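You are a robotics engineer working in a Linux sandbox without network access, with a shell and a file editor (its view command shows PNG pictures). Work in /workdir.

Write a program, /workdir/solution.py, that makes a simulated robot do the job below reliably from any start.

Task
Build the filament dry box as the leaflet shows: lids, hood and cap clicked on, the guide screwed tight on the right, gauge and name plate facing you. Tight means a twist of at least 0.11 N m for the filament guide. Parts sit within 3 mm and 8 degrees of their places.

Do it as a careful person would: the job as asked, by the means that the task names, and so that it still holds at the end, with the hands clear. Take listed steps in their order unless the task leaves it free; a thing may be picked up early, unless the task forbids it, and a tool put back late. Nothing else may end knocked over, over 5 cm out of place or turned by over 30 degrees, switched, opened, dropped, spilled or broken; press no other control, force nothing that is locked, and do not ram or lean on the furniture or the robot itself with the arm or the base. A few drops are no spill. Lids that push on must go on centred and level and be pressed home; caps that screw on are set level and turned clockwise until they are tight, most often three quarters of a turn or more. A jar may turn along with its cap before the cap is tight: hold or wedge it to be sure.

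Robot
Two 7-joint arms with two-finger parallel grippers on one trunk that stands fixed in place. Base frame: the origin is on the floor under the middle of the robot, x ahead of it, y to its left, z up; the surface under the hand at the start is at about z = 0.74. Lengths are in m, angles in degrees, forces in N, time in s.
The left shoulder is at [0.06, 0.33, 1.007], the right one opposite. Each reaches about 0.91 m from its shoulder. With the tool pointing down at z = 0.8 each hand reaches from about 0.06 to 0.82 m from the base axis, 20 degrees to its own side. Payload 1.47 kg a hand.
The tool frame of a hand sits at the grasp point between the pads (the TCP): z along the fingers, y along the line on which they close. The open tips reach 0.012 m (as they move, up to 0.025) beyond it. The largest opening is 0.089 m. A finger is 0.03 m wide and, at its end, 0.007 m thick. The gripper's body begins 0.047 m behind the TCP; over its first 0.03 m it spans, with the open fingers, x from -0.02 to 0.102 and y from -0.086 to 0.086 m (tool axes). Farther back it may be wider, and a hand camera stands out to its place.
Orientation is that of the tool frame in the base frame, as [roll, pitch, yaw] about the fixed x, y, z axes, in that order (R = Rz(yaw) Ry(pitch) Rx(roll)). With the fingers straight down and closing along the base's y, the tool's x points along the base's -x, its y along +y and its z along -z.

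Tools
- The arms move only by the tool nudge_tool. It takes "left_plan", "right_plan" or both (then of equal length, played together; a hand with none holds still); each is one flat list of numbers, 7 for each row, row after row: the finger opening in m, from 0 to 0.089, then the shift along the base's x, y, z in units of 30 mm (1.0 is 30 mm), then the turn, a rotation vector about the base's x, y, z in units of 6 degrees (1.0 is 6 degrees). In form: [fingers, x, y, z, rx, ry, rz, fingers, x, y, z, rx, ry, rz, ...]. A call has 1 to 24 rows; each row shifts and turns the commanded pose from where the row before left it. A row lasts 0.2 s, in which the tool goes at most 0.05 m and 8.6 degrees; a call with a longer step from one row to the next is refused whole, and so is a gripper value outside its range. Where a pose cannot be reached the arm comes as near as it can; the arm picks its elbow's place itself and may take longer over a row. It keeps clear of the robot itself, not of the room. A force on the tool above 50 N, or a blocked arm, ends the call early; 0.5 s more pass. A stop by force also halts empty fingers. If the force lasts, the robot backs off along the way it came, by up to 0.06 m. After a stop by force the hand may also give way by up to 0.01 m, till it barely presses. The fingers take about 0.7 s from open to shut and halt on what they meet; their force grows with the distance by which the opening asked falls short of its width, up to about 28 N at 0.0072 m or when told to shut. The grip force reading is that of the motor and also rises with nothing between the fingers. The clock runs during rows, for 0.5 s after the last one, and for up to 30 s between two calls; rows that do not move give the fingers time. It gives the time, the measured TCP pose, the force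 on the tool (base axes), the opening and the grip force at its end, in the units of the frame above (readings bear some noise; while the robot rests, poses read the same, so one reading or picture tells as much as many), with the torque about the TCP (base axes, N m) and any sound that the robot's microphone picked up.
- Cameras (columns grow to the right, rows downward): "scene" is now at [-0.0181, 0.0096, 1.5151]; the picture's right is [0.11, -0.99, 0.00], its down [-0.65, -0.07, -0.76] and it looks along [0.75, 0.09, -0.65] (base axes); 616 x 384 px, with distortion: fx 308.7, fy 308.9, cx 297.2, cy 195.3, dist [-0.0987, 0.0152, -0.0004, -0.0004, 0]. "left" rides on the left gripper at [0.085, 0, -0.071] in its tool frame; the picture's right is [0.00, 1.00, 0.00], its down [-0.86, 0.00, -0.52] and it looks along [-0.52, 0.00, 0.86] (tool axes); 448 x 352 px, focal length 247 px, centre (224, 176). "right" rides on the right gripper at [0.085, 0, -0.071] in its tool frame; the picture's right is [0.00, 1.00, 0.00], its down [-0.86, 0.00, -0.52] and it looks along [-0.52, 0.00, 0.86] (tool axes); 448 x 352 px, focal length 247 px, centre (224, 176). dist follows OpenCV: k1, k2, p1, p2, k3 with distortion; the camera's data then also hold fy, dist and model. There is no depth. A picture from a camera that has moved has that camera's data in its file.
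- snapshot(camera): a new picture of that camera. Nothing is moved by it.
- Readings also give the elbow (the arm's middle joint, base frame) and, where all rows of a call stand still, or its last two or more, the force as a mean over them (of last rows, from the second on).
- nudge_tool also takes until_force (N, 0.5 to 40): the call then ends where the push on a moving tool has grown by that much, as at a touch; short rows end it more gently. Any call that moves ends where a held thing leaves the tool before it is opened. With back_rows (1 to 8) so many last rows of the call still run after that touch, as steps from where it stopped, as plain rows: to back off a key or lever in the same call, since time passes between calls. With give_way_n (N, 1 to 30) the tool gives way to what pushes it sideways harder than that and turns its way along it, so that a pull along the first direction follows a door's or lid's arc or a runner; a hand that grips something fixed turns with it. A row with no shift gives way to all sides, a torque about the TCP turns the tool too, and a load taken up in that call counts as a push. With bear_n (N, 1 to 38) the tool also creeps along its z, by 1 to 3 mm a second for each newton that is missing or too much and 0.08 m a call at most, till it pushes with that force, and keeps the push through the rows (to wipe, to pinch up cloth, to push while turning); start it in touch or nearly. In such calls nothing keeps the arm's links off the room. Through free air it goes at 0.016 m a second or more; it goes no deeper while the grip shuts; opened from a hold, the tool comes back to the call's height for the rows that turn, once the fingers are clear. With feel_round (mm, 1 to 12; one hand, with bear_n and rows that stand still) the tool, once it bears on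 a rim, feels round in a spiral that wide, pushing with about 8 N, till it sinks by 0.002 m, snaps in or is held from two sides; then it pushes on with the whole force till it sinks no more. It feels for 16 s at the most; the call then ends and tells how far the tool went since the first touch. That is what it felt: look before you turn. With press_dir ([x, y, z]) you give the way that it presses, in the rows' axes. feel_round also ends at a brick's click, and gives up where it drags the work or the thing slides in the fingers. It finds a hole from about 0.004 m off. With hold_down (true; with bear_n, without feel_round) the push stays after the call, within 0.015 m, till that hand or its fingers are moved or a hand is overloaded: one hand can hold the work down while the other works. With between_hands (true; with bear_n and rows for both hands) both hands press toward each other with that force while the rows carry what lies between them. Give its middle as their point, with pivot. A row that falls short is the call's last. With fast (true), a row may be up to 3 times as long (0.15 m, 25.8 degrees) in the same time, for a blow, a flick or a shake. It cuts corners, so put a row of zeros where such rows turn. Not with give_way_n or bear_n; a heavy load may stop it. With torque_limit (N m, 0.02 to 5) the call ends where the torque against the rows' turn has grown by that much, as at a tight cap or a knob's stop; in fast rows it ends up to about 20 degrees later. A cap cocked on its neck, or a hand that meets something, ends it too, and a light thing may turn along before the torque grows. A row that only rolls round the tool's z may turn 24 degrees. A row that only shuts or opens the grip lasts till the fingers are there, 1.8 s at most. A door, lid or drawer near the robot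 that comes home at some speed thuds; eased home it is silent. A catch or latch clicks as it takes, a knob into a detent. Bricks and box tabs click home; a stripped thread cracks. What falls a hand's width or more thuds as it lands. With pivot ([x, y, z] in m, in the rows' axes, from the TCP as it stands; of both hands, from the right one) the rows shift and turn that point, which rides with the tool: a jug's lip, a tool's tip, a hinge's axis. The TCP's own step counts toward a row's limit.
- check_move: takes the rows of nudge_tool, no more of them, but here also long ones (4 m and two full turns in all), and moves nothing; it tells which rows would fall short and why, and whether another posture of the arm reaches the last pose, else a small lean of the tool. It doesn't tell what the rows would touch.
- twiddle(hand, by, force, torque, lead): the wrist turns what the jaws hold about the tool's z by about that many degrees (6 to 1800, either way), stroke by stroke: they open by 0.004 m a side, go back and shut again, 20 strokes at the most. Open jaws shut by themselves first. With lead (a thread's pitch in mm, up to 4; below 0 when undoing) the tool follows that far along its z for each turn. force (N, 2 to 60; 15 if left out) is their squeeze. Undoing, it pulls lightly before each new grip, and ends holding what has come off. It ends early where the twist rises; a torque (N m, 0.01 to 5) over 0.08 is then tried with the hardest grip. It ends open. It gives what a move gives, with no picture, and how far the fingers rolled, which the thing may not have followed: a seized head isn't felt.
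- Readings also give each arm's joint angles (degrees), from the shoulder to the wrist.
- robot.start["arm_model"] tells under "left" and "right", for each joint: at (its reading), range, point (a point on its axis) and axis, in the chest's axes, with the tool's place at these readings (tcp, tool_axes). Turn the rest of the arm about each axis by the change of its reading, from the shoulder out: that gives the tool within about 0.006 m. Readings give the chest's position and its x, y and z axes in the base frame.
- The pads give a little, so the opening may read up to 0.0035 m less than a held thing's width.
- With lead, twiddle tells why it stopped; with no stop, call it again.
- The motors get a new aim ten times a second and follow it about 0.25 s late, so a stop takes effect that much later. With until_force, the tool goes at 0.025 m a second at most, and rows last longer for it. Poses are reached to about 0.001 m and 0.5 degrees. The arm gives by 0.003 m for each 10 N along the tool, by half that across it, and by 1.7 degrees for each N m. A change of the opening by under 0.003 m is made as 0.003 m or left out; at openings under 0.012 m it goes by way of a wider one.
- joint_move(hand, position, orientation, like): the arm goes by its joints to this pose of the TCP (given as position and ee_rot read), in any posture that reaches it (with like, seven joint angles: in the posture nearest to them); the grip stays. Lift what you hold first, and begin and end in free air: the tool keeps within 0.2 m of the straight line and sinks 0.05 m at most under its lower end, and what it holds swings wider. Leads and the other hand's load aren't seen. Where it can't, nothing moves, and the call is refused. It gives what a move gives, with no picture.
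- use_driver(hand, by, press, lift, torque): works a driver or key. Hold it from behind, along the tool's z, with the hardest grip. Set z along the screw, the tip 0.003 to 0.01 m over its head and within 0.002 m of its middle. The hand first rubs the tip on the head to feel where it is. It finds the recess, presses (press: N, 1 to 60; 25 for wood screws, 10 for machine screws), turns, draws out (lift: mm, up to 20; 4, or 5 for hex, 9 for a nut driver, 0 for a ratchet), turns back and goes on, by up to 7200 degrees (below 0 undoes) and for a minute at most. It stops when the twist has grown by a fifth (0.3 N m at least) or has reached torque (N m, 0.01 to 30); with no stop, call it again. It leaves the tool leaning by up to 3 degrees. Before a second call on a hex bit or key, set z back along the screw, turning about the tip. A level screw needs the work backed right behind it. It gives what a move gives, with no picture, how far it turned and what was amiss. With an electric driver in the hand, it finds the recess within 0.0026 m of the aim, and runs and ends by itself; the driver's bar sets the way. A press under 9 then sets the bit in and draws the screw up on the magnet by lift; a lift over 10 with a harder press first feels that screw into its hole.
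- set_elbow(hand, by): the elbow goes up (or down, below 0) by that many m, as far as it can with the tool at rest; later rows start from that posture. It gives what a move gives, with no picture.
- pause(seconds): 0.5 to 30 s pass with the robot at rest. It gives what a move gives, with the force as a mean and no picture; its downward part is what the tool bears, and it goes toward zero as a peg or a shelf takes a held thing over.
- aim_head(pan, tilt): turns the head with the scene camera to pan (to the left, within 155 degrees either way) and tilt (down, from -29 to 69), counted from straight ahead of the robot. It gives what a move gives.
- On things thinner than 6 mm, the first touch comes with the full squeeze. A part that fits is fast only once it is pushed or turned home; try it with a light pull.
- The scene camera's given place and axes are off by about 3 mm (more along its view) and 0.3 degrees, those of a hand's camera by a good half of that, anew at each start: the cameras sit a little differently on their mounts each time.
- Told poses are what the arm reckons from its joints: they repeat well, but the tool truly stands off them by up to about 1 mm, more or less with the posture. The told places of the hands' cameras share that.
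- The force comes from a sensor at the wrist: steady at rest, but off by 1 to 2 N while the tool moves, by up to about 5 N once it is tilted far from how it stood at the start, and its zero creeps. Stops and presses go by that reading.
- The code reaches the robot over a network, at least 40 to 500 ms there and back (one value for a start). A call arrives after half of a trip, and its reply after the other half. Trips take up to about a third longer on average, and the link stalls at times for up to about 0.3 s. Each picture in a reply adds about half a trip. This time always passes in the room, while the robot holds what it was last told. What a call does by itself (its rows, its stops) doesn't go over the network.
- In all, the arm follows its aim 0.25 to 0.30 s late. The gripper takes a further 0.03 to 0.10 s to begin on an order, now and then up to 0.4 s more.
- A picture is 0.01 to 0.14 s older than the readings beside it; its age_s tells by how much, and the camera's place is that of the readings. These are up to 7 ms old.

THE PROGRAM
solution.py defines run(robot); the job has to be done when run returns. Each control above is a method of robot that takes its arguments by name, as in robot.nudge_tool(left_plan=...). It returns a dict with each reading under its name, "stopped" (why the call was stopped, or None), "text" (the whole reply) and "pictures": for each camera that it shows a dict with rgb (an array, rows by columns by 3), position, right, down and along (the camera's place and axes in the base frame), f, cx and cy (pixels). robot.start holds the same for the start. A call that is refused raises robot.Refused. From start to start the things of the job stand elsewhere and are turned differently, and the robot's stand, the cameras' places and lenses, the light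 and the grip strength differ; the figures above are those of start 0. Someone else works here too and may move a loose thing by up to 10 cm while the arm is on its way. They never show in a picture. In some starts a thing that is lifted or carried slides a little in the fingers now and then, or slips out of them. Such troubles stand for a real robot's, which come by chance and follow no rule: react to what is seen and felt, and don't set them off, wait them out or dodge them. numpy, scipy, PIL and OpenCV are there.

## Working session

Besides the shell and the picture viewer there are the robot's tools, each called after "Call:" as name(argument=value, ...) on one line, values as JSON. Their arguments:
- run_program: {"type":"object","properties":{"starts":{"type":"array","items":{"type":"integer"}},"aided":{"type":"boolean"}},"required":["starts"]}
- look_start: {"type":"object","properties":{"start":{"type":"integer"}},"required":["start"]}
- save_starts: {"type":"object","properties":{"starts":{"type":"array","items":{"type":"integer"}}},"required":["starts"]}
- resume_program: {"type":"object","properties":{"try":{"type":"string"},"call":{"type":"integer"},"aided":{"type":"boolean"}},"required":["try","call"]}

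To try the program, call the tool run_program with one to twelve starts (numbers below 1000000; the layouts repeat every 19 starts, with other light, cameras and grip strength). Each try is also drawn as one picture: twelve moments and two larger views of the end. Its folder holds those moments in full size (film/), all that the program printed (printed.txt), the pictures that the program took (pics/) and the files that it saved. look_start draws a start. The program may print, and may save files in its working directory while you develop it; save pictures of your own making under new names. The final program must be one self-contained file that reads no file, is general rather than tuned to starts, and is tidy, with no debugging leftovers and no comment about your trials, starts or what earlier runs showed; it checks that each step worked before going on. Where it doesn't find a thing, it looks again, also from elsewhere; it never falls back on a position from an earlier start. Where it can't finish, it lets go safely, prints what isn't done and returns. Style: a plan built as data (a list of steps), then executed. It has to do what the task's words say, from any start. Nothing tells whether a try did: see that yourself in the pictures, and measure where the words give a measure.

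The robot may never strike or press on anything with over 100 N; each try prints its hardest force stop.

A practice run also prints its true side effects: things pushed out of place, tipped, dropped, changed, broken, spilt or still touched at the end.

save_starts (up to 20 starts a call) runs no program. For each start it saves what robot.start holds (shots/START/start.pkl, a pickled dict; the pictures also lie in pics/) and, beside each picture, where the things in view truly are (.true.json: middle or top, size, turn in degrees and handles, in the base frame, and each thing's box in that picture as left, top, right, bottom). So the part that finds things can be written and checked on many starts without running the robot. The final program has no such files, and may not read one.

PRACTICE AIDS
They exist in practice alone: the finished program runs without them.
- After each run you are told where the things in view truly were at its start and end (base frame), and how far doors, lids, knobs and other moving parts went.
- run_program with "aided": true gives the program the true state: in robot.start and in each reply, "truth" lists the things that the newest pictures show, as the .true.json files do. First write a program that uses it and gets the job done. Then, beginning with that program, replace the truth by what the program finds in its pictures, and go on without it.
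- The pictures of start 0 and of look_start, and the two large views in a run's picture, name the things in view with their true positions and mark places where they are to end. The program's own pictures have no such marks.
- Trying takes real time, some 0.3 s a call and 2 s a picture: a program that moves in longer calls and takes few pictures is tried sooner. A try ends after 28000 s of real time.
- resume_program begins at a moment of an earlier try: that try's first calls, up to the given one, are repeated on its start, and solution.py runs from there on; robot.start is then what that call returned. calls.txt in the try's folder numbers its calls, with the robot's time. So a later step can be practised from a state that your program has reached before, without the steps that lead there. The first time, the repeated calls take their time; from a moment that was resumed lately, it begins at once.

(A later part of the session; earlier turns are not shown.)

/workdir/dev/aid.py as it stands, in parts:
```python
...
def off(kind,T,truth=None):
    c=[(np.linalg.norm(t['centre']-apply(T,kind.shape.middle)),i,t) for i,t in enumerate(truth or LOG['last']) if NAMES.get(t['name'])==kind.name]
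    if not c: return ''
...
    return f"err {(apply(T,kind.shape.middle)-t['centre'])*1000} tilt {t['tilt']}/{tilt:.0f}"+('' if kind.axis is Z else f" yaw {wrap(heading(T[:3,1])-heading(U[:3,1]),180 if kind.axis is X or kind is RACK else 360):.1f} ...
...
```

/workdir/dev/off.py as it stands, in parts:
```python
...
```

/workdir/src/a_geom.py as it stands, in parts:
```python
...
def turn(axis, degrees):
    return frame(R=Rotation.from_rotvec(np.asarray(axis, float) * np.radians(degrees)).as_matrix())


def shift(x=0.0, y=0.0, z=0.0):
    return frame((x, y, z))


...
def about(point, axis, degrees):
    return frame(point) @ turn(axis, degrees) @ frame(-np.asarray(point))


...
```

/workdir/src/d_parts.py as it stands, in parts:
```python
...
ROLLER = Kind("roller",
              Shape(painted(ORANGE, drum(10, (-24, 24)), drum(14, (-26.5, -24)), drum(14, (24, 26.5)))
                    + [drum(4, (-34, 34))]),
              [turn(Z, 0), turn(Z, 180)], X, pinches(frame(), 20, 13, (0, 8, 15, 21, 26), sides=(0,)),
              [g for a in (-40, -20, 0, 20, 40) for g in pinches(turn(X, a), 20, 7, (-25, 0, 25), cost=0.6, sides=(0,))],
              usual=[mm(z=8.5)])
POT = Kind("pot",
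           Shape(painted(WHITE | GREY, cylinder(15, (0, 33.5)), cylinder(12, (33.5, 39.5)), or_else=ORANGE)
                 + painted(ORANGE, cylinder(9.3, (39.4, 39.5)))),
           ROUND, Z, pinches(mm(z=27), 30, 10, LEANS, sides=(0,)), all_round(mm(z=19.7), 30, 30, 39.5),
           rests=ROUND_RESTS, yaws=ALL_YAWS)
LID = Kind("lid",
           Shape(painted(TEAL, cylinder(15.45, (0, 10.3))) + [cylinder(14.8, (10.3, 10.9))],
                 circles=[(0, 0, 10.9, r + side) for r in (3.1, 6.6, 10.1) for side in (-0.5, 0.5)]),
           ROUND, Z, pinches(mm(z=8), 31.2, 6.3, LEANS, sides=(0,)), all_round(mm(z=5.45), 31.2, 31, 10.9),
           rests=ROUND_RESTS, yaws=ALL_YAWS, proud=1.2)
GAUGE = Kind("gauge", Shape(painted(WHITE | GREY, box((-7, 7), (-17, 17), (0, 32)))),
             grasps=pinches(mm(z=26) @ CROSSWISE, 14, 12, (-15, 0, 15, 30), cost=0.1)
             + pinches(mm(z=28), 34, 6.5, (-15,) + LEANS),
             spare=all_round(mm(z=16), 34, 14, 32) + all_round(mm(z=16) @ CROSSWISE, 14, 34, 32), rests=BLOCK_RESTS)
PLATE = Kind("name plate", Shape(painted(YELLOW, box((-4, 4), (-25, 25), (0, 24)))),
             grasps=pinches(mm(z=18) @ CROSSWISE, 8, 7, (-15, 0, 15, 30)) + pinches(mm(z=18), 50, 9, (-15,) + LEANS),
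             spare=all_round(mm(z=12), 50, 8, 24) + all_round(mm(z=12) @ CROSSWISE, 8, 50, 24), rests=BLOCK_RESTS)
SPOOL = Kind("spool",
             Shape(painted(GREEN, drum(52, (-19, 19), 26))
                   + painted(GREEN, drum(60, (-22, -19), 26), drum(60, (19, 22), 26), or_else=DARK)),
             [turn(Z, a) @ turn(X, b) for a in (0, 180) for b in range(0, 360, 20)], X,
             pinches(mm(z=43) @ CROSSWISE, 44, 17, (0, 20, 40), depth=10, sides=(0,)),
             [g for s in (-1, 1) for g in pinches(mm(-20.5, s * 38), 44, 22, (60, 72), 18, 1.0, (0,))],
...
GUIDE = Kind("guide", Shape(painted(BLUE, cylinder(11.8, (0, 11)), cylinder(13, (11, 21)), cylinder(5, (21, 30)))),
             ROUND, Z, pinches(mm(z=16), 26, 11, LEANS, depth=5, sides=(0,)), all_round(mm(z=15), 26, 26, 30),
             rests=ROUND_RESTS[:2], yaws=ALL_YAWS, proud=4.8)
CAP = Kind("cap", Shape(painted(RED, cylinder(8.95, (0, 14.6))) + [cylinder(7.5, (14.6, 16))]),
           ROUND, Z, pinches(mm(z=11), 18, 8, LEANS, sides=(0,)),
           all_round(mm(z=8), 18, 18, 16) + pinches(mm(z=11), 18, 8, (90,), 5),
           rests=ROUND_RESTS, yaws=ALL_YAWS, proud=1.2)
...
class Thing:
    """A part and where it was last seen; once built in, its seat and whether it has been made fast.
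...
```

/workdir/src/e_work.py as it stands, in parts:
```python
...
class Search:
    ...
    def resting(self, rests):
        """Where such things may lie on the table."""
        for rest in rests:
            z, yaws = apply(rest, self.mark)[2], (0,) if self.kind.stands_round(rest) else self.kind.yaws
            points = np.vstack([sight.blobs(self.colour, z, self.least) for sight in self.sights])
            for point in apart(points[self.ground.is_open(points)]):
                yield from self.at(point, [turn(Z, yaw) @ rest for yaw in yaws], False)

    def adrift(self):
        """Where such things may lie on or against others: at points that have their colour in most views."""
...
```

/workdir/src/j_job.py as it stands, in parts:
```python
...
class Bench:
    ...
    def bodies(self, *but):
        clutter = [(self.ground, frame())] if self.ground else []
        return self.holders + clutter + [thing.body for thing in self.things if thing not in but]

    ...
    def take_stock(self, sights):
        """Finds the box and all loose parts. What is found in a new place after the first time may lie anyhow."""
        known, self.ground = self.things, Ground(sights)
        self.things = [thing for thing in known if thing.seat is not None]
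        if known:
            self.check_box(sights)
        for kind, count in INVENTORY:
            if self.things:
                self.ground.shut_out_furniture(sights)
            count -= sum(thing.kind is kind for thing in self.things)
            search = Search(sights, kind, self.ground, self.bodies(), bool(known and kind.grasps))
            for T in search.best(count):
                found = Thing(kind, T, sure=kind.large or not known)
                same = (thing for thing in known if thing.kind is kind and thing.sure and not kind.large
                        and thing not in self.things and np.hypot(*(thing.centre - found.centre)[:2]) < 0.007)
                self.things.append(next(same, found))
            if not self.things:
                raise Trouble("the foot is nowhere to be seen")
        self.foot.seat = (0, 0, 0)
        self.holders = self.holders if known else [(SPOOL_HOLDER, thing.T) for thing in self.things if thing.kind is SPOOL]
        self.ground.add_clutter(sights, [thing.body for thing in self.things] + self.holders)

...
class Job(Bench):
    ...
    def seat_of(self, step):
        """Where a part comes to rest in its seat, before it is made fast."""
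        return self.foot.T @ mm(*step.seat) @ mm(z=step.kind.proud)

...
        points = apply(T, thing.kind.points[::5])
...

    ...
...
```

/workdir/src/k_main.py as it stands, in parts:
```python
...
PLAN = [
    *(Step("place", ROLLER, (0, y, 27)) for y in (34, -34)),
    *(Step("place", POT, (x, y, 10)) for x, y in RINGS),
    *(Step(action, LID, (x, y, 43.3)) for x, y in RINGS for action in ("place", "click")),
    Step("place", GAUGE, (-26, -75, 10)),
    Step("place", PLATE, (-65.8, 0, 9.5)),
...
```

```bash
        side, ticks = np.sign((view.eye - thing.centre) @ normal), np.linspace(-1, 1, 40)
        half = shape.high - shape.middle - [0, 0.002, 0.002]
        face = apply(thing.T, shape.middle + half * [(side, side * y, -z) for z in ticks for y in ticks])
        shades = view.colours(view.project(face).reshape(40, 40, 2)).mean(axis=2)
        marks = (shades < 0.8 * ndimage.grey_closing(shades, (9, 9))) & view.shows(face, self.bodies(thing)).reshape(40, 40)
        thing.faced = marks.mean() > 0.03
        if thing.faced:
            quarters = np.argmax([np.rot90(marks, k)[4:22].sum() for k in range(4)])
            thing.T = thing.T @ about(shape.middle, side * X, -90 * quarters)
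        if thing.faced != (side < 0):
            thing.T = thing.T @ turn(Z, 180)


# ---------------------------------------------------------------- handling

class Job(Bench):
    """The actions of the plan."""

    def seated(self, step):
        return next((thing for thing in self.things if thing.seat == step.seat and thing.kind is step.kind), None)

    def seat_of(self, step):
        """Where a part comes to rest in its seat, before it is made fast."""
        return self.foot.T @ mm(*step.seat) @ mm(z=step.kind.proud)

    def fits(self, thing, T, room=0.015):
        points = apply(T, thing.kind.points[::5])
        return self.ground.is_open(points).all() and not crowded(points, room, self.bodies(thing))

    def spots(self, thing, rests, room):
        """For each free place on the table near a thing, nearest first, its poses there in these rests."""
        places = np.array(list(itertools.product(np.arange(0.45, 0.81, 0.05), np.arange(-0.55, 0.56, 0.05))))
        away = np.linalg.norm(places - thing.centre[:2], axis=1)
        ways = [turn(Z, yaw) @ rest for rest in rests for yaw in range(0, 360, 360 if thing.kind.stands_round(rest) else 30)]
        for place in places[np.argsort(away)[:(away < 0.35).sum()]]:
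            poses = [shift(*place) @ T for T in ways if self.fits(thing, shift(*place) @ T, room)]
            if poses:
                yield poses

    def plan(self, thing, goal, bodies):
        """The next transfer: straight to the goal, by way of another place, a slide, or turning the part over."""
        kind = thing.kind
        route = functools.partial(self.planner.route, kind, thing.T, goal, bodies)
        transfer = route()
        if not transfer:
            spots = sum(self.spots(thing, kind.rests[:1], 0.015), [])
            transfer = route(spots)
        if not transfer and kind.hauls:
            transfer = self.planner.haul(kind, thing.T, goal, bodies, spots, lambda T: self.fits(thing, T))
        if not transfer and kind.spare:
            rests = kind.rests[:2] if kind.axis is not None else kind.rests + [T @ turn(Z, 180) for T in kind.rests[1:]]
            transfer = route(sum(itertools.islice(self.spots(thing, rests, 0.05), 0, 18, 3), []), kind.spare)
        return transfer

    def approach(self, thing, goal):
        """Brings a hand over a thing for the next leg of its way to the goal."""
        seen_by = None
        for _ in range(5):
            transfer = self.plan(thing, goal, self.bodies(thing))
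            if not transfer:
                raise NoWay(f"no way to bring the {thing.kind.name} to its place")
            hold, opening, way = transfer.pick
            arm, hover = self.arms[hold.hand], frame(way * HOVER) @ hold.tool
            if seen_by is arm and distance(arm.pose, hover) < 0.03 and np.linalg.norm(twist_between(arm.pose, hover)) < 20:
                return arm, transfer
            if thing.kind.large and transfer.goal is goal and seen_by is not arm:
                self.locate_box(arm, self.study(self.foot.centre + 0.12 * Z, hands=[hold.hand]).look())
            seen_by = self.travel(hold.hand, hover, hold.q, opening)
            thing.T = self.locate(thing, arm, arm.look())
        raise Trouble(f"the {thing.kind.name} does not stay in one place")

    def grip(self, thing, arm, access):
        """Comes down on a thing, looks once more and shuts the fingers. Gives its frame in the tool's."""
        hold, arm.opening, way = access
        grip, before, thing.sure = inverse(hold.tool) @ thing.T, thing.centre, False
        arm.follow([frame(way * HOVER) @ hold.tool], 0.015, rest=3)
        if arm.follow([frame(way * 0.004) @ hold.tool], 0.005, until_force=5):
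            raise Trouble(f"the hand met something on its way to the {thing.kind.name}")
        thing.T = self.locate(thing, arm, arm.look(), 0.004)
        arm.settle(frame((thing.centre - before) * [1, 1, 0]) @ hold.tool)
        arm.fingers(hold.grasp.width - 0.012)
        if not arm.holds(hold.grasp.width):
            raise Trouble(f"the grip on the {thing.kind.name} failed")
        return grip

    def put(self, thing, arm, transfer, grip, step):
        """Carries a gripped thing to the end of the transfer, which is the step's seat if one is given."""
        kind, grasp = thing.kind, transfer.pick.hold.grasp
        path = self.planner.carry(arm.hand, arm.q, arm.pose, transfer.place.hold.tool, kind, grip,
                                  grasp.width, self.bodies(thing))
        if path is None:
            raise Trouble(f"no free way for the {kind.name}")
        arm.follow(path, 0.025, rest=3)
        for _ in range(4):
            if not arm.holds(grasp.width):
                raise Trouble(f"the {kind.name} slipped out")
            view = arm.look()
            grip = self.locate_held(thing, arm, view, grip)
            if step and not kind.large:
                self.locate_box(arm, view)
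            goal = nearest_alike(kind, self.seat_of(step) if step else transfer.goal, thing.T)
            above = shift(z=thing.T[2, 3] - goal[2, 3]) @ goal
            arm.settle(above @ inverse(grip))
            if distance(above, thing.T) < 0.004 and np.linalg.norm(twist_between(above, thing.T)) < 3:
                left = arm.lower((arm.pose @ grip)[2, 3] - goal[2, 3], wiggle=bool(step))
                if left < (0.003 if step else 0.008):
                    thing.T = shift(z=goal[2, 3] - (arm.pose @ grip)[2, 3]) @ arm.pose @ grip
                    return
                arm.follow([shift(z=0.012) @ arm.pose], 0.006)
        raise Trouble(f"the {kind.name} does not go into its place")

    def deliver(self, thing, arm, transfer, grip, step):
        """Puts a thing down as planned or, failing that, back where it was."""
        back = Transfer(transfer.place, transfer.pick, thing.T)
        try:
            self.put(thing, arm, transfer, grip, step)
        except Trouble:
            if arm.holds(transfer.pick.hold.grasp.width):
                self.put(thing, arm, back, grip, None)
                self.let_go(arm, back.place)
            raise

    def let_go(self, arm, access):
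        arm.fingers(access.opening)
        arm.follow([frame(access.way * HOVER) @ arm.pose], 0.015)

    def move(self, thing, goal, step=None):
        """Takes a thing one leg of its way to the goal, the step's seat if one is given. Gives the arm once there."""
        arm, transfer = self.approach(thing, goal)
        grip, up = self.grip(thing, arm, transfer.pick), thing.T[2, :3]
        if any(transfer.pick.hold.grasp is haul for haul in thing.kind.hauls):
            arm.follow([between(thing.T, transfer.goal, share) @ inverse(grip) for share in np.linspace(0.1, 1, 10)], 0.012)
            thing.T = frame(Z * (thing.T - arm.pose @ grip)[2, 3]) @ arm.pose @ grip
        else:
            self.deliver(thing, arm, transfer, grip, step if transfer.goal is goal else None)
        self.let_go(arm, transfer.place)
        thing.T, thing.sure = thing.kind.levelled(thing.T), angle_between(up, thing.T[2, :3]) < 30
        return arm if transfer.goal is goal else None

    def bring(self, thing, step):
        """Brings a part to the step's seat, by way of other places if need be."""
        for _ in range(7):
            if not (thing.sure or thing.kind.large):
                self.examine(thing)
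            if not thing.faced:
                self.read_face(thing)
            arm = self.move(thing, self.seat_of(step), step)
            if arm:
                return self.confirm(thing, arm, step)
        raise Trouble(f"the {thing.kind.name} does not get to its place")

    def clear_way(self, thing, goal):
        """Puts aside a loose part that keeps the hands from another."""
        others = [other for other in self.things if other.seat is None and other.kind.grasps and other is not thing]
        for other in sorted(others, key=lambda other: distance(other.T, thing.T))[:3]:
            if self.plan(thing, goal, self.bodies(thing, other)):
                for T in itertools.chain(*self.spots(other, other.kind.rests[:1], 0.06)):
                    if distance(T, thing.T) > 0.18 and self.planner.route(other.kind, other.T, T, self.bodies(other)):
                        return self.move(other, T)
        raise Trouble(f"no way to bring the {thing.kind.name} to its place")

    def place(self, step):
        """Seats the nearest loose part of the kind that there is a way for, or else makes way for one."""
        loose = [thing for thing in self.things if thing.kind is step.kind and thing.seat is None]
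        if not loose:
            raise Trouble(f"no {step.kind.name} is to be seen")
        loose.sort(key=lambda thing: (thing.sure, distance(thing.T, self.seat_of(step))))
        for thing in loose:
            with contextlib.suppress(NoWay):
                return self.bring(thing, step)
        return self.clear_way(loose[0], self.seat_of(step))

    def confirm(self, thing, arm, step):
        """Makes sure that a part sits in its seat, the right way round."""
        view = arm.look()
        if thing.kind is not HOOD:
            self.locate_box(arm, view)
        thing.T = nearest_alike(thing.kind, self.seat_of(step), thing.T)
        thing.T, thing.sure = self.locate(thing, arm, view, 0.004), False
        if distance(thing.T, self.seat_of(step)) > 0.004:
            raise Trouble(f"the {thing.kind.name} does not sit right")
        if not thing.faced:
            self.read_face(thing, sides=[-1])
        thing.sure = True
        if thing.kind not in MARKED or np.linalg.norm(twist_between(thing.T, self.seat_of(step))) < 20:
            thing.seat = step.seat

    def reach(self, thing, grasps, price=lambda hold: 0.0):
        """Brings a hand over a thing that is to stay where it is, and looks at it from there."""
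        holds = sum(self.planner.holds(Kind(thing.kind.name, thing.kind.shape), [thing.T @ S for S in ROUND], grasps), [])
        holds.sort(key=lambda hold: hold.cost + np.abs(hold.q - self.arms[hold.hand].q).max() / 100)
        found = (self.planner.access(hold, thing.body, self.bodies(thing), PLACE_MARGINS) for hold in holds)
        found = list(itertools.islice(filter(None, found), 12))
        if not found:
            raise Trouble(f"no hand gets at the {thing.kind.name}")
        hold, opening, way = min(found, key=lambda access: price(access.hold))
        arm, before = self.travel(hold.hand, frame(way * HOVER) @ hold.tool, hold.q, 0.045), thing.centre
        thing.T = self.locate(thing, arm, arm.look(), 0.004)
        return arm, Access(hold._replace(tool=frame(thing.centre - before) @ hold.tool), opening, way)

    def made_fast(self, thing):
        thing.T, thing.fast = mm(z=-thing.kind.proud) @ thing.T, True

    def click(self, step):
        """Presses a part home with the shut finger tips. One that is silent twice under the full force is home already."""
        thing = self.seated(step)
        arm, (hold, _, way) = self.reach(thing, presses(thing.kind.shape.high[2] * 1000))
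        arm.fingers(0.0)
        arm.follow([frame(way * HOVER) @ hold.tool, frame(way * 0.004) @ hold.tool], 0.012)
        arm.settle(hold.tool)
        snaps = arm.snaps
        firm = arm.press(0.016, 45)
        arm.follow([frame(way * HOVER) @ arm.pose], 0.02)
        home, thing.pressed = arm.snaps > snaps or (firm and thing.pressed), firm or arm.snaps > snaps
        if not home:
            raise Trouble(f"the {thing.kind.name} did not click")
        self.made_fast(thing)

    def sweep(self, thing, hold):
        """The angles, from counter-clockwise to clockwise, to which an open hand can swing round a thing."""
        angles, bodies = [0], self.bodies(thing)
        for sense in (1, -1):
            q = hold.q
            for angle in sense * np.arange(8, 49, 8):
                tool = about(thing.centre, Z, angle) @ hold.tool
                q = self.planner.track(hold.hand, q, [tool], bodies, AT_EASE)
                if q is None or hand_hits(tool, hold.grasp.width + 0.02, bodies):
                    break
                angles.append(angle)
        return max(angles), min(angles)

    def screw(self, step):
        """Turns a part clockwise, stroke by stroke, until it is tight. A hood that pops meanwhile is no longer fast."""
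        thing = self.seated(step)
        arm, access = self.reach(thing, thing.kind.grasps, lambda hold: hold.cost - np.ptp(self.sweep(thing, hold)) / 30)
        hold, width = access.hold, access.hold.grasp.width
        first, last = self.sweep(thing, hold)
        offset = frame(-thing.centre) @ hold.tool
        arm.opening, pops = width + 0.02, arm.pops
        arm.follow([frame(access.way * HOVER) @ hold.tool, hold.tool], 0.008)
        for _ in range(1800 // max(first - last, 30)):
            arm.swing(thing.centre, first - twist_between(offset, arm.pose)[2])
            thing.T = self.locate(thing, arm, arm.look(), 0.003)
            arm.settle(frame(thing.centre) @ turn(Z, first) @ offset)
            tight = arm.tighten(thing.centre, first - last, width)
            arm.fingers(width + 0.02)
            self.base.fast &= arm.pops == pops
            if tight:
                self.made_fast(thing)
                arm.follow([shift(z=0.04) @ arm.pose], 0.015)
                return self.locate_box(arm, arm.look())
        raise Trouble(f"the {thing.kind.name} does not get tight")

    def back_off(self):
        """Frees the hands; what one of them still holds is set down first."""
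        for arm in self.arms.values():
            if arm.reading("finger_force") > 8:
                if arm.gap > 0.005:
                    arm.follow([shift(z=TABLE - arm.pose[2, 3]) @ arm.pose], 0.005, until_force=3)
                arm.fingers(arm.gap + 0.01)
            if arm.pose[2, 3] < 1.0:
                ways = [[frame(way * d) @ arm.pose for d in np.linspace(0.01, HOVER, 6)] for way in (Z, -arm.pose[:3, 2])]
                arm.follow(min(ways, key=lambda way: sum(hand_hits(T, arm.gap, self.bodies()) for T in way))[-1:], 0.01)

    def left(self, plan):
        """The steps that are not done."""
        return [step for step in plan if not self.seated(step) or (step.action != "place" and not self.seated(step).fast)]

    def carry_out(self, plan):
        """Works through the plan, looking over the table afresh after any trouble, and takes the hands away."""
        tries, in_doubt = collections.Counter(), True
        while self.left(plan) and tries[self.left(plan)[0]] < PATIENCE:
            tries[self.left(plan)[0]] += 1
            try:
                if in_doubt:
                    self.back_off()
                    self.survey()
                step = self.left(plan)[0]
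                getattr(self, step.action)(step)
                self.planner.whim, in_doubt = 0.0, False
            except Trouble as trouble:
                print(f"{trouble}; looking again")
                self.planner.whim, in_doubt = self.planner.whim + 0.15, True
        with contextlib.suppress(Trouble):
            self.back_off()
            for arm in self.arms.values():
                self.park(arm)


def nearest_alike(kind, goal, T):
    """Of all poses in which a part lies as in `goal`, the one nearest to T."""
    if kind.axis is None:
        return goal
    now, wanted = T[:3, :3] @ kind.axis, goal[:3, :3] @ kind.axis
    if kind.axis is X and now @ wanted < 0:
        wanted = -wanted
    return frame(goal[:3, 3], (turn(swing(now, wanted), 1) @ T)[:3, :3])
E
python3 - <<'E'
def sub(f,a,b,n=1):
    s=open(f).read(); assert s.count(a)>=1,(f,a); assert n!=1 or s.count(a)==1,(f,a,s.count(a)); open(f,'w').write(s.replace(a,b))
sub('src/a_geom.py','import copy\n','import contextlib\nimport copy\n')
sub('src/a_geom.py','No way was found to bring a part where it is wanted.','No way was found to get at a part or to bring it where it is wanted.')
sub('src/k_main.py','PATIENCE = 8','PATIENCE = 7')
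sub('src/k_main.py','''    for step in Job(robot).carry_out(PLAN):''','''    job = Job(robot)
    job.carry_out(PLAN)
    for step in job.left(PLAN):''')
f='src/g_arm.py'
sub(f,'self.snaps, self.popped = 0, False','self.snaps, self.pops = 0, 0')
sub(f,'self.popped |= "pop" in heard','self.pops += "pop" in heard')
sub(f,'''    def lower(self, depth):
        """Sets a held thing down by about `depth`, wiggling it where it catches. Gives the way left."""''','''    def lower(self, depth, wiggle):
        """Sets a held thing down by about `depth`, with a `wiggle` where it catches. Gives the way left."""''')
sub(f,'for radius in (0.0007, 0.0012, 0.0018, 0.0018, None):','for radius in (0.0007, 0.0012, 0.0018, 0.0018) * wiggle + (None,):')
sub(f,'''        Under load the arm bends away from its shoulder; each step makes up for that and yields sideways.
''','''        Under load the arm bends away from its shoulder; each step makes up for that and yields sideways.
        True if it bore the whole force.
''')
sub(f,'''0.003, until_force=3):
            return
''','''0.003, until_force=3):
            return False
''')
sub(f,'''0 * Z)] * 3 + [STILL] * 2)
''','''0 * Z)] * 3 + [STILL] * 2)
        return force[2] >= limit
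''')
f='src/d_parts.py'
sub(f,'kind not in (GAUGE, PLATE)','kind not in MARKED')
sub(f,'''

RACK = Kind''','''
MARKED = (GAUGE, PLATE)

RACK = Kind''')
f='src/e_work.py'
sub(f,'''    """Finds things of one kind, first by the patches of their most telling colour and then by their edges."""

    def __init__(self, sights, kind, ground, bodies):
        self.sights, self.kind, self.ground, self.bodies = sights, kind, ground, bodies
''','''    """Finds things of one kind, first by the patches of their most telling colour and then by their edges.

    If they may have been `upset`, it looks for them in any pose.
    """

    def __init__(self, sights, kind, ground, bodies, upset):
        self.sights, self.kind, self.ground, self.bodies, self.upset = sights, kind, ground, bodies, upset
''')
sub(f,'[sight.view for sight in find.sights]','[sight.view for sight in find.sights[:4 if self.upset else 2]]')
sub(f,'views[:3]','views',2)
sub(f,'''    def best(self, count, upset):
        """The poses of up to `count` things, whose pixels it claims. If `upset`, they may lie anyhow."""
        kind, finds = self.kind, []
        for rough in (self.resting(kind.rests), self.adrift()) if upset else (self.resting(kind.usual),):
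''','''    def best(self, count):
        """The poses of up to `count` things, whose pixels it claims."""
        kind, finds = self.kind, []
        sources = (self.resting(kind.rests), self.adrift()) if self.upset else (self.resting(kind.usual),)
        for rough in sources if count else ():
''')
E
cat > dev/aid.py <<'E'

# ================================================================ development aids
import pickle,time,sys,traceback,base64,zlib,types
np.set_printoptions(precision=1,suppress=True,linewidth=200)
LOG=dict(n=0,last=[],t=0,all=[],h='left',fits=[],drop=None,finds=[]); KINDS_BY={k.name:k for k,_ in INVENTORY}; SAVE=True
def bright(im,g=0.6): return (255*(np.clip(im,0,255)/255.)**g).astype(np.uint8)
def overlay(view,items,pad=12,others=(),g=0.6,size=300):
    pts=[view.project(apply(T,o.points)) for o,T in ((Outline(view,shape,T,others),T) for shape,T in items) if len(o.points)]
    uv=np.vstack(pts) if pts else np.array([[0,0],[447,351]])
    a=np.maximum(uv.min(0)-pad,0).astype(int); b=np.minimum(uv.max(0)+pad,view.rgb.shape[1::-1]).astype(int); zoom=size/max(b-a)
    im=cv2.resize(bright(view.rgb[a[1]:b[1],a[0]:b[0],::-1],g),None,fx=zoom,fy=zoom,interpolation=cv2.INTER_CUBIC)
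    for u in (uv-a+0.5)*zoom-0.5: cv2.circle(im,(int(u[0]*16),int(u[1]*16)),11,(255,0,255),-1,cv2.LINE_AA,4)
    return im
class Spy:
    def __init__(s,r): s._r=r; s.start=r.start; s.Refused=r.Refused; LOG['last']=r.start.get('truth',[])
    def __getattr__(s,name):
        def f(**k):
            fake=False
            if LOG['drop'] is not None and name=='nudge_tool':
                key=[a for a in k if a.endswith('_plan')][0]; rows=np.reshape(k[key],(-1,7)); i=min(int(LOG['drop']*(len(rows)-3)),len(rows)-3); LOG['drop']=None
                rows=rows[:i+4]; rows[i:,0]=min(OPEN,rows[0,0]+0.03); k[key]=rows.ravel().tolist(); fake=True; LOG['arm'].opening=rows[-1,0]
            LOG['n']+=1; r=getattr(s._r,name)(**k)
            if fake: r={**r,'stopped':'FAKE DROP'}
            if name=='snapshot': LOG['last']=r.get('truth',[]); LOG['all']=(LOG['all']+[LOG['last']])[-11:]; return r
            h=k.get('hand') or ('left' if 'left_plan' in k else 'right' if 'right_plan' in k else None); LOG['t']=r['time_s']
            st=('STOP' if 'as much as was asked' in r['stopped'] else '!!'+r['stopped'][:200]) if r['stopped'] else ''
            if h: LOG['h']=h
            h=LOG.get('h','left')
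            print(f"   #{LOG['n']} {name[:5]} {h[0]} t{r['time_s']:.0f} p",np.array(r[h+'_position'])*1000,'F',r[h+'_force'],'M',r[h+'_torque'],'g',r[h+'_finger_gap'],r[h+'_finger_force'],st,'HEARD '+str(r['heard']) if 'heard' in r else '','q',np.round(r[h+'_joint angles']).astype(int))
            return r
        return f
def off(kind,T,truth=None):
    c=[(np.linalg.norm(t['centre']-apply(T,kind.shape.middle)),i,t) for i,t in enumerate(truth or LOG['last']) if NAMES.get(t['name'])==kind.name]
    if not c: return ''
    t=min(c)[2]; K,U=true_pose(t); tilt=angle_between(T[:3,:3]@(X if kind.axis is X else Z),Z)
    return f"err {(apply(T,kind.shape.middle)-t['centre'])*1000} tilt {t['tilt']}/{tilt:.0f}"+('' if kind.axis is Z else f" yaw {wrap(heading(T[:3,1])-heading(U[:3,1]),180 if kind.axis is X or kind is RACK else 360):.1f}")
def pack(v): return dict(rgb=np.clip(np.rint(v.rgb),0,255).astype(np.uint8),T=v.T,K=v.K,dist=v.dist,fingers=[(max(s.T[1,3]-s.half[1] for s in sh.solids[::4])*2,T) for sh,T in v.blockers])
def world(job): return [(t.kind.name,t.T,{a:b for a,b in t.__dict__.items() if a not in('kind','T')}) for t in job.things]
def around(cls,name):
    def deco(f):
        g=getattr(cls,name); setattr(cls,name,lambda self,*a,**k:f(types.MethodType(g,self),self,*a,**k))
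    return deco
@around(Fitter,'best')
def _(g,self): fit=g(); LOG['fits']=LOG['fits'][-1:]+[fit]; return fit
def seen(self,what,thing,arm,view,fit,ref,extra=''):
    n=LOG['n']; k=thing.kind; T=fit.T
    print(f" #{n} {what} {k.name} moved",(T[:3,3]-ref[:3,3])*1000,twist_between(ref,T),f"s{fit.score:.2f}/{fit.share:.2f} L{likeness([self.sight(thing,arm,view)],k.shape,T):.2f}",off(k,T),extra)
    cv2.imwrite(f'{n:03d}_{what}_{k.name[:4]}.jpg',overlay(view,[(k.shape,T)],others=self.bodies(thing) if what=='locate' else ()))
    if SAVE: pickle.dump(dict(view=pack(view),pose=T,ref=ref,truth=LOG['last'],things=world(self),i=self.things.index(thing),table=arm.table),open(f'{n:03d}_{what}_{k.name[:4]}.pkl','wb'))
@around(Bench,'locate')
def _(g,self,thing,arm,view,*a):
    try: return g(thing,arm,view,*a)
    finally: seen(self,'locate',thing,arm,view,LOG['fits'][-1],thing.T)
@around(Bench,'locate_held')
def _(g,self,thing,arm,view,grip):
    r=g(thing,arm,view,grip); slid=LOG['fits'][-1].T is thing.T
    seen(self,'held',thing,arm,view,LOG['fits'][-1 if slid else -2],arm.pose@grip,'SLID' if slid else ''); return r
@around(Job,'plan')
def _(g,self,thing,goal,bodies):
    t=time.process_time(); r=g(thing,goal,bodies); k=thing.kind; t=time.process_time()-t
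    if not r: print(f" #{LOG['n']} plan {k.name} NONE cpu {t:.0f}",thing.centre*1000); save_state(self); return r
    h=r.pick.hold; print(f" #{LOG['n']} plan {k.name} {h.hand[0]}{[x is h.grasp for x in k.grasps+k.spare+list(k.hauls)].index(True)} lean {angle_between(h.tool[:3,2],-Z):.0f}/{angle_between(r.place.hold.tool[:3,2],-Z):.0f} open {r.pick.opening:.3f}/{r.place.opening:.3f} q",h.q.round().astype(int),'to',r.goal[:3,3]*1000,'' if r.goal is goal else f'VIA tilt {angle_between(r.goal[:3,2],Z):.0f}',f'cpu {t:.0f}'); return r
@around(Arm,'lower')
def _(g,self,*a,**k): r=g(*a,**k); print(f" #{LOG['n']} down left {r*1000:.1f}"); return r
@around(Job,'confirm')
def _(g,self,thing,arm,step):
    try: return g(thing,arm,step)
    finally: print(f" #{LOG['n']} result {thing.kind.name}",(inverse(self.foot.T)@thing.T)[:3,3]*1000,thing.seat)
@around(Bench,'read_face')
def _(g,self,thing,*a,**k):
    T=thing.T; g(thing,*a,**k); print(f" #{LOG['n']} face {thing.kind.name} marked {thing.faced} turned",twist_between(T,thing.T),off(thing.kind,thing.T))
@around(Search,'best')
def _(g,self,count):
    LOG['sights']=self.sights
    for T in g(count): print(f" #{LOG['n']} found {self.kind.name} m0",apply(T,self.kind.shape.middle)*1000,off(self.kind,T,sum(LOG['all'][-len(self.sights):],[]))); yield T
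def tables(job,sights): return [job.arms['left'].table if s.hand=='left' else job.arms['right'].table for s in sights if hasattr(s,'hand')]
@around(Patches,'__init__')
def _(g,self,view,table): g(view,table); self.table=table
@around(Bench,'examine')
def _(g,self,thing):
    print(f" #{LOG['n']} examine {thing.kind.name}"); ref=thing.T; LOG['sights']=[]
    try: g(thing)
    finally:
        S=LOG['sights']; n=LOG['n']
        if S:
            pickle.dump(dict(views=[pack(s.view) for s in S],tables=[s.table for s in S],truth=sum(LOG['all'][-len(S):],[]),things=world(self),i=self.things.index(thing),ref=ref),open(f'exam_{n:03d}_{thing.kind.name[:4]}.pkl','wb'))
            ims=[overlay(s.view,[(thing.kind.shape,thing.T)],20,self.bodies(thing),size=200) for s in S]
            cv2.imwrite(f'exam_{n:03d}_{thing.kind.name[:4]}.jpg',np.hstack([cv2.copyMakeBorder(i,0,201-i.shape[0],0,201-i.shape[1],0) for i in ims]))
@around(Bench,'take_stock')
def _(g,self,sights):
    pickle.dump(dict(views=[pack(s.view) for s in sights],tables=[s.table for s in sights],truth=sum(LOG['all'],[]),things=world(self)),open(f'survey_{LOG["n"]:03d}.pkl','wb'))
    t=time.process_time(); before=[x for x in self.things if x.seat]; g(sights)
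    print(f" #{LOG['n']} stock cpu {time.process_time()-t:.0f} foot",off(FOOT,self.foot.T,sum(LOG['all'],[])),'unsure',[x.kind.name for x in self.things if not x.sure and not x.seat],*['UNSEATED '+x.kind.name for x in before if x not in self.things],*['MISSING '+k.name for k,c in INVENTORY if sum(x.kind is k for x in self.things)<c])
def stepped(g,self,step):
    self.arms['left'].load(); print('==',step.action,step.kind.name,LOG['n'],LOG['t'],f'cpu {time.process_time():.0f}'); save_state(self); return g(step)
for _n in ('place','click','screw'): around(Job,_n)(stepped)
@around(Arm,'tighten')
def _(g,self,*a): r=g(*a); print('  twists',r); return r
def save_state(job):
    st={a:b for a,b in job.robot.start.items() if a!='truth'}; st['pictures']={}
    open(f'state_{LOG["n"]:03d}.pkl','wb').write(zlib.compress(pickle.dumps(dict(start=st,n=LOG['n'],things=world(job),fx=[T for _,T in job.holders],ground=job.ground.__dict__,surveys=job.surveys,arms={h:(a.mount,a.opening,a.table) for h,a in job.arms.items()}))))
def make_things(L):
    out=[]
    for n,T,*r in L:
        t=Thing(KINDS_BY[n],T,True); out.append(t)
        if len(r)==1: t.__dict__.update(r[0])
        else: t.seat,t.fast=r[:2]; t.faced|=r[2]
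    return out
def restore(blob,robot=None):
    d=pickle.loads(zlib.decompress(blob)); robot=robot or types.SimpleNamespace(start={}); now=robot.start; robot.start=d['start']; LOG['n']=globals().get('STATE_N',d['n'])
    job=Job(robot); job.arms['left'].state.update(now); job.surveys=d['surveys']; job.things=make_things(d['things'])
    job.ground=Ground.__new__(Ground); job.ground.__dict__.update(d['ground']); job.holders=[(SPOOL_HOLDER,T) for T in d['fx']]
    for h,(m,o,t) in d['arms'].items(): job.arms[h].mount,job.arms[h].opening,job.arms[h].table=m,o,t
    return job
def main(job):
    job.carry_out(PLAN); left=job.left(PLAN); print('LEFT',[(s.action,s.kind.name) for s in left]); print('LEFT',len(left),file=sys.__stdout__)
def run(robot):
    out=sys.stdout; sys.stdout=open('log.txt','w',buffering=1); robot=Spy(robot)
    try:
        if 'STATE' in globals():
            job=restore(base64.b64decode(STATE),robot)
            if not globals().get('RESURVEY'): job.survey=lambda:job.__dict__.pop('survey'); job.back_off=lambda:job.__dict__.pop('back_off')
        else: job=Job(robot)
        main(job)
    except Exception: traceback.print_exc(file=sys.stdout); print(traceback.format_exc()[-300:],file=out)
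    finally: sys.stdout=out
E
cat > dev/off.py <<'E'
exec(open('/workdir/dev/lib.py').read())
_ov=overlay
exec(open('/workdir/dev/aid.py').read())
import os; os.makedirs('/tmp/w',exist_ok=True); os.chdir('/tmp/w'); R='/workdir/runs/'
def job_of(path): return restore(open(R+path,'rb').read())
def sights_of(d): 
    vs=[unpack(v) for v in d['views']]; tb=list(d['tables'])+[table_colour([vs[-1]])]
    return [Patches(v,t) for v,t in zip(vs,tb)]
def restock(path):
    d=pickle.load(open(R+path,'rb')); job=restore(open(sorted(glob.glob(R+path.split('/')[0]+'/state_*'))[0],'rb').read())
    job.things=make_things(d['things']); LOG['all']=[d['truth']]; LOG['n']=int(path[-7:-4]); job.take_stock(sights_of(d)); return job
E
dev/build.sh dev/none.py; ls runs/02[45]*/survey_* | tr '\n' ' ' | sed 's/runs\///g;s/_start//g;s/survey_//g;s/.pkl//g'; cat > /tmp/t1.py <<'E'
exec(open('/workdir/dev/off.py').read())
for p in ('025_start67/survey_029.pkl',sorted(glob.glob(R+'025_start67/survey*'))[1][len(R):],'024_start39/'+os.path.basename(sorted(glob.glob(R+'024_start39/survey*'))[1])): print(p); restock(p)
E
python3 /tmp/t1.py 2>&1 | cut -c1-150
```

```text
2061 solution.py
02439/029 02439/085 02439/113 02439/141 02439/167 02439/194 02439/222 02439/248 02440/029 02440/106 02440/181 02440/404 02440/440 02440/468 02440/496 02440/522 02441/029 02441/096 02441/124 02441/152 02441/178 02441/205 02441/233 02441/259 02443/029 02443/217 02443/245 02443/273 02443/299 02443/327 02443/355 02443/381 02444/029 02447/029 02447/055 02447/083 02447/111 02447/137 02447/165 02447/193 02447/219 02557/029 02557/414 02558/029 02558/358 02560/029 02560/344 02560/394 02562/029 02562/165 02562/401 02564/029 02564/080 02564/115 02564/432 02565/029 02565/116 02565/144 02565/172 02565/198 02566/029 02566/140 02566/239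 02566/267 02566/315 02566/365 02566/415 02566/463 02566/514 02566/565 02567/029 02567/295 02567/330 02567/436 02567/514 02567/630 02567/673 02568/029 02568/292 02568/446 02568/496 02568/548 02568/606 02568/695 02568/721 02568/865 02568/893 02569/029 02569/1001 02569/1040 02569/342 02569/518 02569/625 02569/776 02569/822 02569/861 02569/898 02570/029 02571/029 02571/142 02571/423 02571/451 02571/571 025_start67/survey_029.pkl
 #29 found foot m0 [697.9   0.  755.8] err [-2.1  0.  -0.2] tilt 0/0 yaw -0.0
 #29 found spool m0 [837.  154.4 806. ] err [-2.   0.4  0. ] tilt 90/90 yaw -0.1
 #29 found hood m0 [ 773.1 -327.3  788.4] err [ 2.1 -3.3 -0.6] tilt 90/90 yaw 0.4
 #29 found roller m0 [555.9   9.2 762.5] err [-1.1 -0.8 -0.5] tilt 90/90 yaw -1.8
 #29 found roller m0 [565.  -61.5 762.5] err [ 0.  -1.5 -0.5] tilt 90/90 yaw 1.0
 #29 found roller rack m0 [563.3 -24.7 751.5] err [ 2.3 -0.7  0.5] tilt 0/0 yaw -0.0
 #29 found pot m0 [752.8 175.7 759.8] err [-2.2 -0.3 -0.2] tilt 0/0
 #29 found pot m0 [623.8 395.5 759.8] err [-2.2 -0.5 -0.2] tilt 0/0
 #29 found pot m0 [518.7 199.8 759.8] err [-2.3 -0.2 -0.2] tilt 0/0
 #29 found lid m0 [719.9 278.4 745.4] err [-2.1 -0.6  0.4] tilt 0/0
 #29 found lid m0 [557.2 353.4 745.4] err [-2.8  0.4  0.4] tilt 0/0
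 #29 found lid m0 [528.  140.4 745.4] err [-2.  -0.6  0.4] tilt 0/0
 #29 found guide m0 [ 596.7 -284.   755. ] err [ 2.7 -2.   0. ] tilt 0/0
 #29 found cap m0 [ 574.9 -393.1  748. ] err [ 2.9 -2.1  0. ] tilt 0/0
 #29 found name plate m0 [ 525.6 -205.9  752. ] err [ 2.6 -1.9  0. ] tilt 0/0 yaw -0.7
 #29 found gauge m0 [ 603.7 -176.8  756. ] err [ 2.7 -1.8  0. ] tilt 0/0 yaw 0.4
 #29 stock cpu 21 foot err [-2.1  0.  -0.2] tilt 0/0 yaw -0.0 unsure []
025_start67/survey_295.pkl
 #295 found spool m0 [838.  153.3 800. ] err [-1.  -0.7 -6. ] tilt 90/90 yaw -0.3
 #295 found hood m0 [ 773.3 -327.2  788.4] err [ 2.3 -3.2 -0.6] tilt 90/90 yaw 0.3
 #295 found roller rack m0 [561.2 -26.5 751.5] err [ 0.2 -0.5  0.5] tilt 0/0 yaw -0.5
 #295 found guide m0 [ 596.9 -284.1  755. ] err [ 2.9 -2.1  0. ] tilt 0/0
 #295 found cap m0 [ 574.9 -393.3  748. ] err [ 2.9 -2.3  0. ] tilt 0/180
 #295 found name plate m0 [ 525.6 -206.1  752. ] err [ 2.6 -2.1 -0. ] tilt 0/0 yaw -0.2
 #295 found gauge m0 [640.3 -72.5 757.8] err [ 3.3 -1.5  0.8] tilt 90/81 yaw -2.5
 #295 stock cpu 50 foot err [ 2.1  0.3 -0.1] tilt 0/0 yaw 0.6 unsure ['gauge']
024_start39/survey_085.pkl
 #85 found spool m0 [765.4 132.2 800. ] err [-2.6 -1.8 -6. ] tilt 90/90 yaw -0.1
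 #85 found hood m0 [ 857.8 -373.5  826. ] err [ 0.8 -0.5  0. ] tilt 0/0 yaw -0.0
 #85 found roller m0 [ 811.7 -134.   777.5] err [ 0.7 -0.   1.5] tilt 74/106 yaw 2.2
 #85 found roller rack m0 [672.5 -36.7 751.5] err [2.5 1.3 0.5] tilt 0/0 yaw -0.0
 #85 found pot m0 [770.3 283.6 759.8] err [-2.7 -2.4 -0.2] tilt 0/0
 #85 found pot m0 [614.6 252.5 759.8] err [-2.4 -2.5 -0.2] tilt 0/0
 #85 found pot m0 [606.4  83.9 759.8] err [-2.6 -2.1 -0.2] tilt 0/0
 #85 found lid m0 [686.3  95.4 745.5] err [-3.7 -1.6  0.5] tilt 0/180
 #85 found lid m0 [593.2  28.9 745.5] err [-2.8 -2.1  0.5] tilt 0/180
 #85 found lid m0 [616.8 142.7 745.5] err [-3.2 -1.3  0.5] tilt 0/180
 #85 found guide m0 [ 667.7 -243.9  755. ] err [1.7 0.1 0. ] tilt 0/0
 #85 found cap m0 [ 648.  -288.7  748. ] err [1.  0.3 0. ] tilt 0/180
 #85 found name plate m0 [ 747.5 -262.1  752. ] err [ 1.5 -0.1 -0. ] tilt 0/0 yaw -179.9
 #85 found gauge m0 [ 635.2 -160.   756. ] err [ 1.2 -0.   0. ] tilt 0/0 yaw 0.6
 #85 stock cpu 82 foot err [1.  0.1 0.4] tilt 0/0 yaw 0.0 unsure ['roller']
```

```bash
cd /workdir; python3 - <<'E'
def sub(f,a,b,n=1):
    s=open(f).read(); assert s.count(a)>=1,(f,a); assert n!=1 or s.count(a)==1,(f,a,s.count(a)); open(f,'w').write(s.replace(a,b))
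sub('src/j_job.py','''found = Thing(kind, T, sure=kind.large or not known)
                same = (thing for thing in known if thing.kind is kind and thing.sure and not kind.large
                        and thing not in self.things and np.hypot(*(thing.centre - found.centre)[:2]) < 0.007)''','''found = Thing(kind, T, sure=not known)
                same = (thing for thing in known if thing.kind is kind and thing.sure and thing not in self.things
                        and np.hypot(*(thing.centre - found.centre)[:2]) < 0.007)''')
sub('src/e_work.py','''        sources = (self.resting(kind.rests), self.adrift()) if self.upset else (self.resting(kind.usual),)
''','''        others = [rest for rest in kind.rests if not any(np.allclose(rest, T) for T in kind.usual)]
        sources = (self.resting(kind.usual + others), self.adrift()) if self.upset else (self.resting(kind.usual),)
''')
E
cat > /tmp/t1.py <<'E'
exec(open('/workdir/dev/off.py').read())
save_state=lambda j:None
rng=np.random.default_rng(int(sys.argv[1]))
for kind in (ROLLER,POT,LID,GAUGE,PLATE,SPOOL,GUIDE,CAP):
    step=[s for s in PLAN if s.kind is kind][0]
    L=[l for l in open(R+sys.argv[2]+'/log.txt') if l.startswith('== place '+kind.name)][0]; n=int(L.split()[-4])
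    rests=kind.rests[1:] or kind.rests
    if kind in MARKED: rests=rests+[rests[0]@turn(Z,180),kind.rests[0]@about(kind.shape.middle,Y,180)]
    for rest in rests:
        job=job_of(f'{sys.argv[2]}/state_{n:03d}.pkl'); th=[t for t in job.things if t.kind is kind and t.seat is None][0]
        while True:
            T=shift(rng.uniform(.5,.75),rng.uniform(-.3,.3))@turn(Z,rng.uniform(0,360))@rest
            if job.fits(th,T): break
        th.T=T; print('--',kind.name,'up',T[2,:3],th.centre*1000)
        for i in range(6):
            goal=job.seat_of(step); tr=job.plan(th,goal,job.bodies(th))
            if not tr or tr.goal is goal: break
            th.T=tr.goal
E
python3 /tmp/t1.py 0 025_start70 2>&1 | sed 's/open.*\] to/to/' | cut -c1-150
```

```text
-- roller up [0. 0. 1.] [733.8 189.5 754. ]
 #30 plan roller l13 lean 25/25 to [706.1  83.4 767. ]  cpu 1
-- pot up [-1.  0.  0.] [594.4 -42.9 755. ]
 #67 plan pot l27 lean 20/25 to [ 450. -250.  755.] VIA tilt 90 cpu 5
 #67 plan pot r33 lean 30/60 to [ 450. -250.  740.] VIA tilt 0 cpu 2
 #67 plan pot l2 lean 15/15 to [730.2 126.3 750.4]  cpu 0
-- pot up [-0.  0. -1.] [648.6 -97.3 759.8]
 #67 plan pot l45 lean 60/30 to [ 450. -250.  755.] VIA tilt 90 cpu 3
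 #67 plan pot r33 lean 30/60 to [ 450. -250.  740.] VIA tilt 0 cpu 2
 #67 plan pot l2 lean 15/15 to [730.2 126.3 750.4]  cpu 0
-- lid up [-1.  0.  0.] [564.9 227.9 755.4]
 #143 plan lid r27 lean 25/20 to [450.  250.  755.4] VIA tilt 90 cpu 2
 #143 plan lid l33 lean 30/60 to [729.9 126.7 785.1]  cpu 1
-- lid up [-0.  0. -1.] [549.9 265.3 745.5]
 #143 plan lid l35 lean 60/30 to [600.  450.  755.5] VIA tilt 90 cpu 9
 #143 plan lid l33 lean 30/60 to [729.9 126.7 785.1]  cpu 1
-- gauge up [-1.  0.  0.] [594.1 272.8 747. ]
 #251 plan gauge l49 lean 60/30 to [550. 250. 740.] VIA tilt 0 cpu 3
 #251 plan gauge l11 lean 15/15 to [681.3 -25.1 750.3]  cpu 0
-- gauge up [0. 1. 0.] [588.1 144.6 757. ]
 #251 plan gauge l94 lean 30/60 to [450. 100. 740.] VIA tilt 0 cpu 3
 #251 plan gauge r11 lean 15/15 to [681.3 -25.1 750.3]  cpu 0
-- gauge up [1. 0. 0.] [747.8 282.2 747. ]
 #251 plan gauge NONE cpu 2 [747.8 282.2 747. ]
-- gauge up [-0.  0. -1.] [537.2 283.6 756. ]
 #251 plan gauge l97 lean 30/60 to [550. 300. 757.] VIA tilt 90 cpu 4
 #251 plan gauge l94 lean 30/60 to [550. 400. 740.] VIA tilt 0 cpu 3
 #251 plan gauge l11 lean 15/15 to [681.3 -25.1 750.3]  cpu 0
-- name plate up [-1.  0.  0.] [527.5 209.7 744. ]
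 #280 plan name plate l43 lean 0/0 to [500. 250. 744.] VIA tilt 90 cpu 3
 #280 plan name plate l49 lean 60/30 to [500. 250. 740.] VIA tilt 0 cpu 3
 #280 plan name plate l11 lean 15/15 to [644.6  49.6 750.2]  cpu 0
-- name plate up [0. 1. 0.] [583.5 -53.5 765. ]
 #280 plan name plate r63 lean 0/0 to [ 600. -100.  765.] VIA tilt 90 cpu 3
 #280 plan name plate l85 lean 60/30 to [ 600. -100.  740.] VIA tilt 0 cpu 3
 #280 plan name plate l6 lean 15/15 to [644.6  49.6 750.2]  cpu 0
-- name plate up [1. 0. 0.] [594.8 182.3 744. ]
 #280 plan name plate l34 lean 0/0 to [500. 200. 744.] VIA tilt 90 cpu 3
 #280 plan name plate r51 lean 60/30 to [500. 200. 740.] VIA tilt 0 cpu 3
 #280 plan name plate r2 lean 15/15 to [644.6  49.6 750.2]  cpu 0
-- name plate up [-0.  0. -1.] [648.5 209.  752. ]
 #280 plan name plate NONE cpu 2 [648.5 209.  752. ]
-- spool up [-1.  0.  0.] [502.5 -81.  762. ]
 #306 plan spool NONE cpu 2 [502.5 -81.  762. ]
-- guide up [-1.  0.  0.] [ 658.8 -150.   753. ]
 #387 plan guide r15 lean 20/70 to [707.5 -21.5 907. ]  cpu 1
-- cap up [-1.  0.  0.] [ 741.2 -229.9  749. ]
 #628 plan cap r40 lean 0/90 to [707.8 -24.8 925. ]  cpu 2
-- cap up [-0.  0. -1.] [514.9 -71.5 748. ]
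 #628 plan cap NONE cpu 2 [514.9 -71.5 748. ]
```

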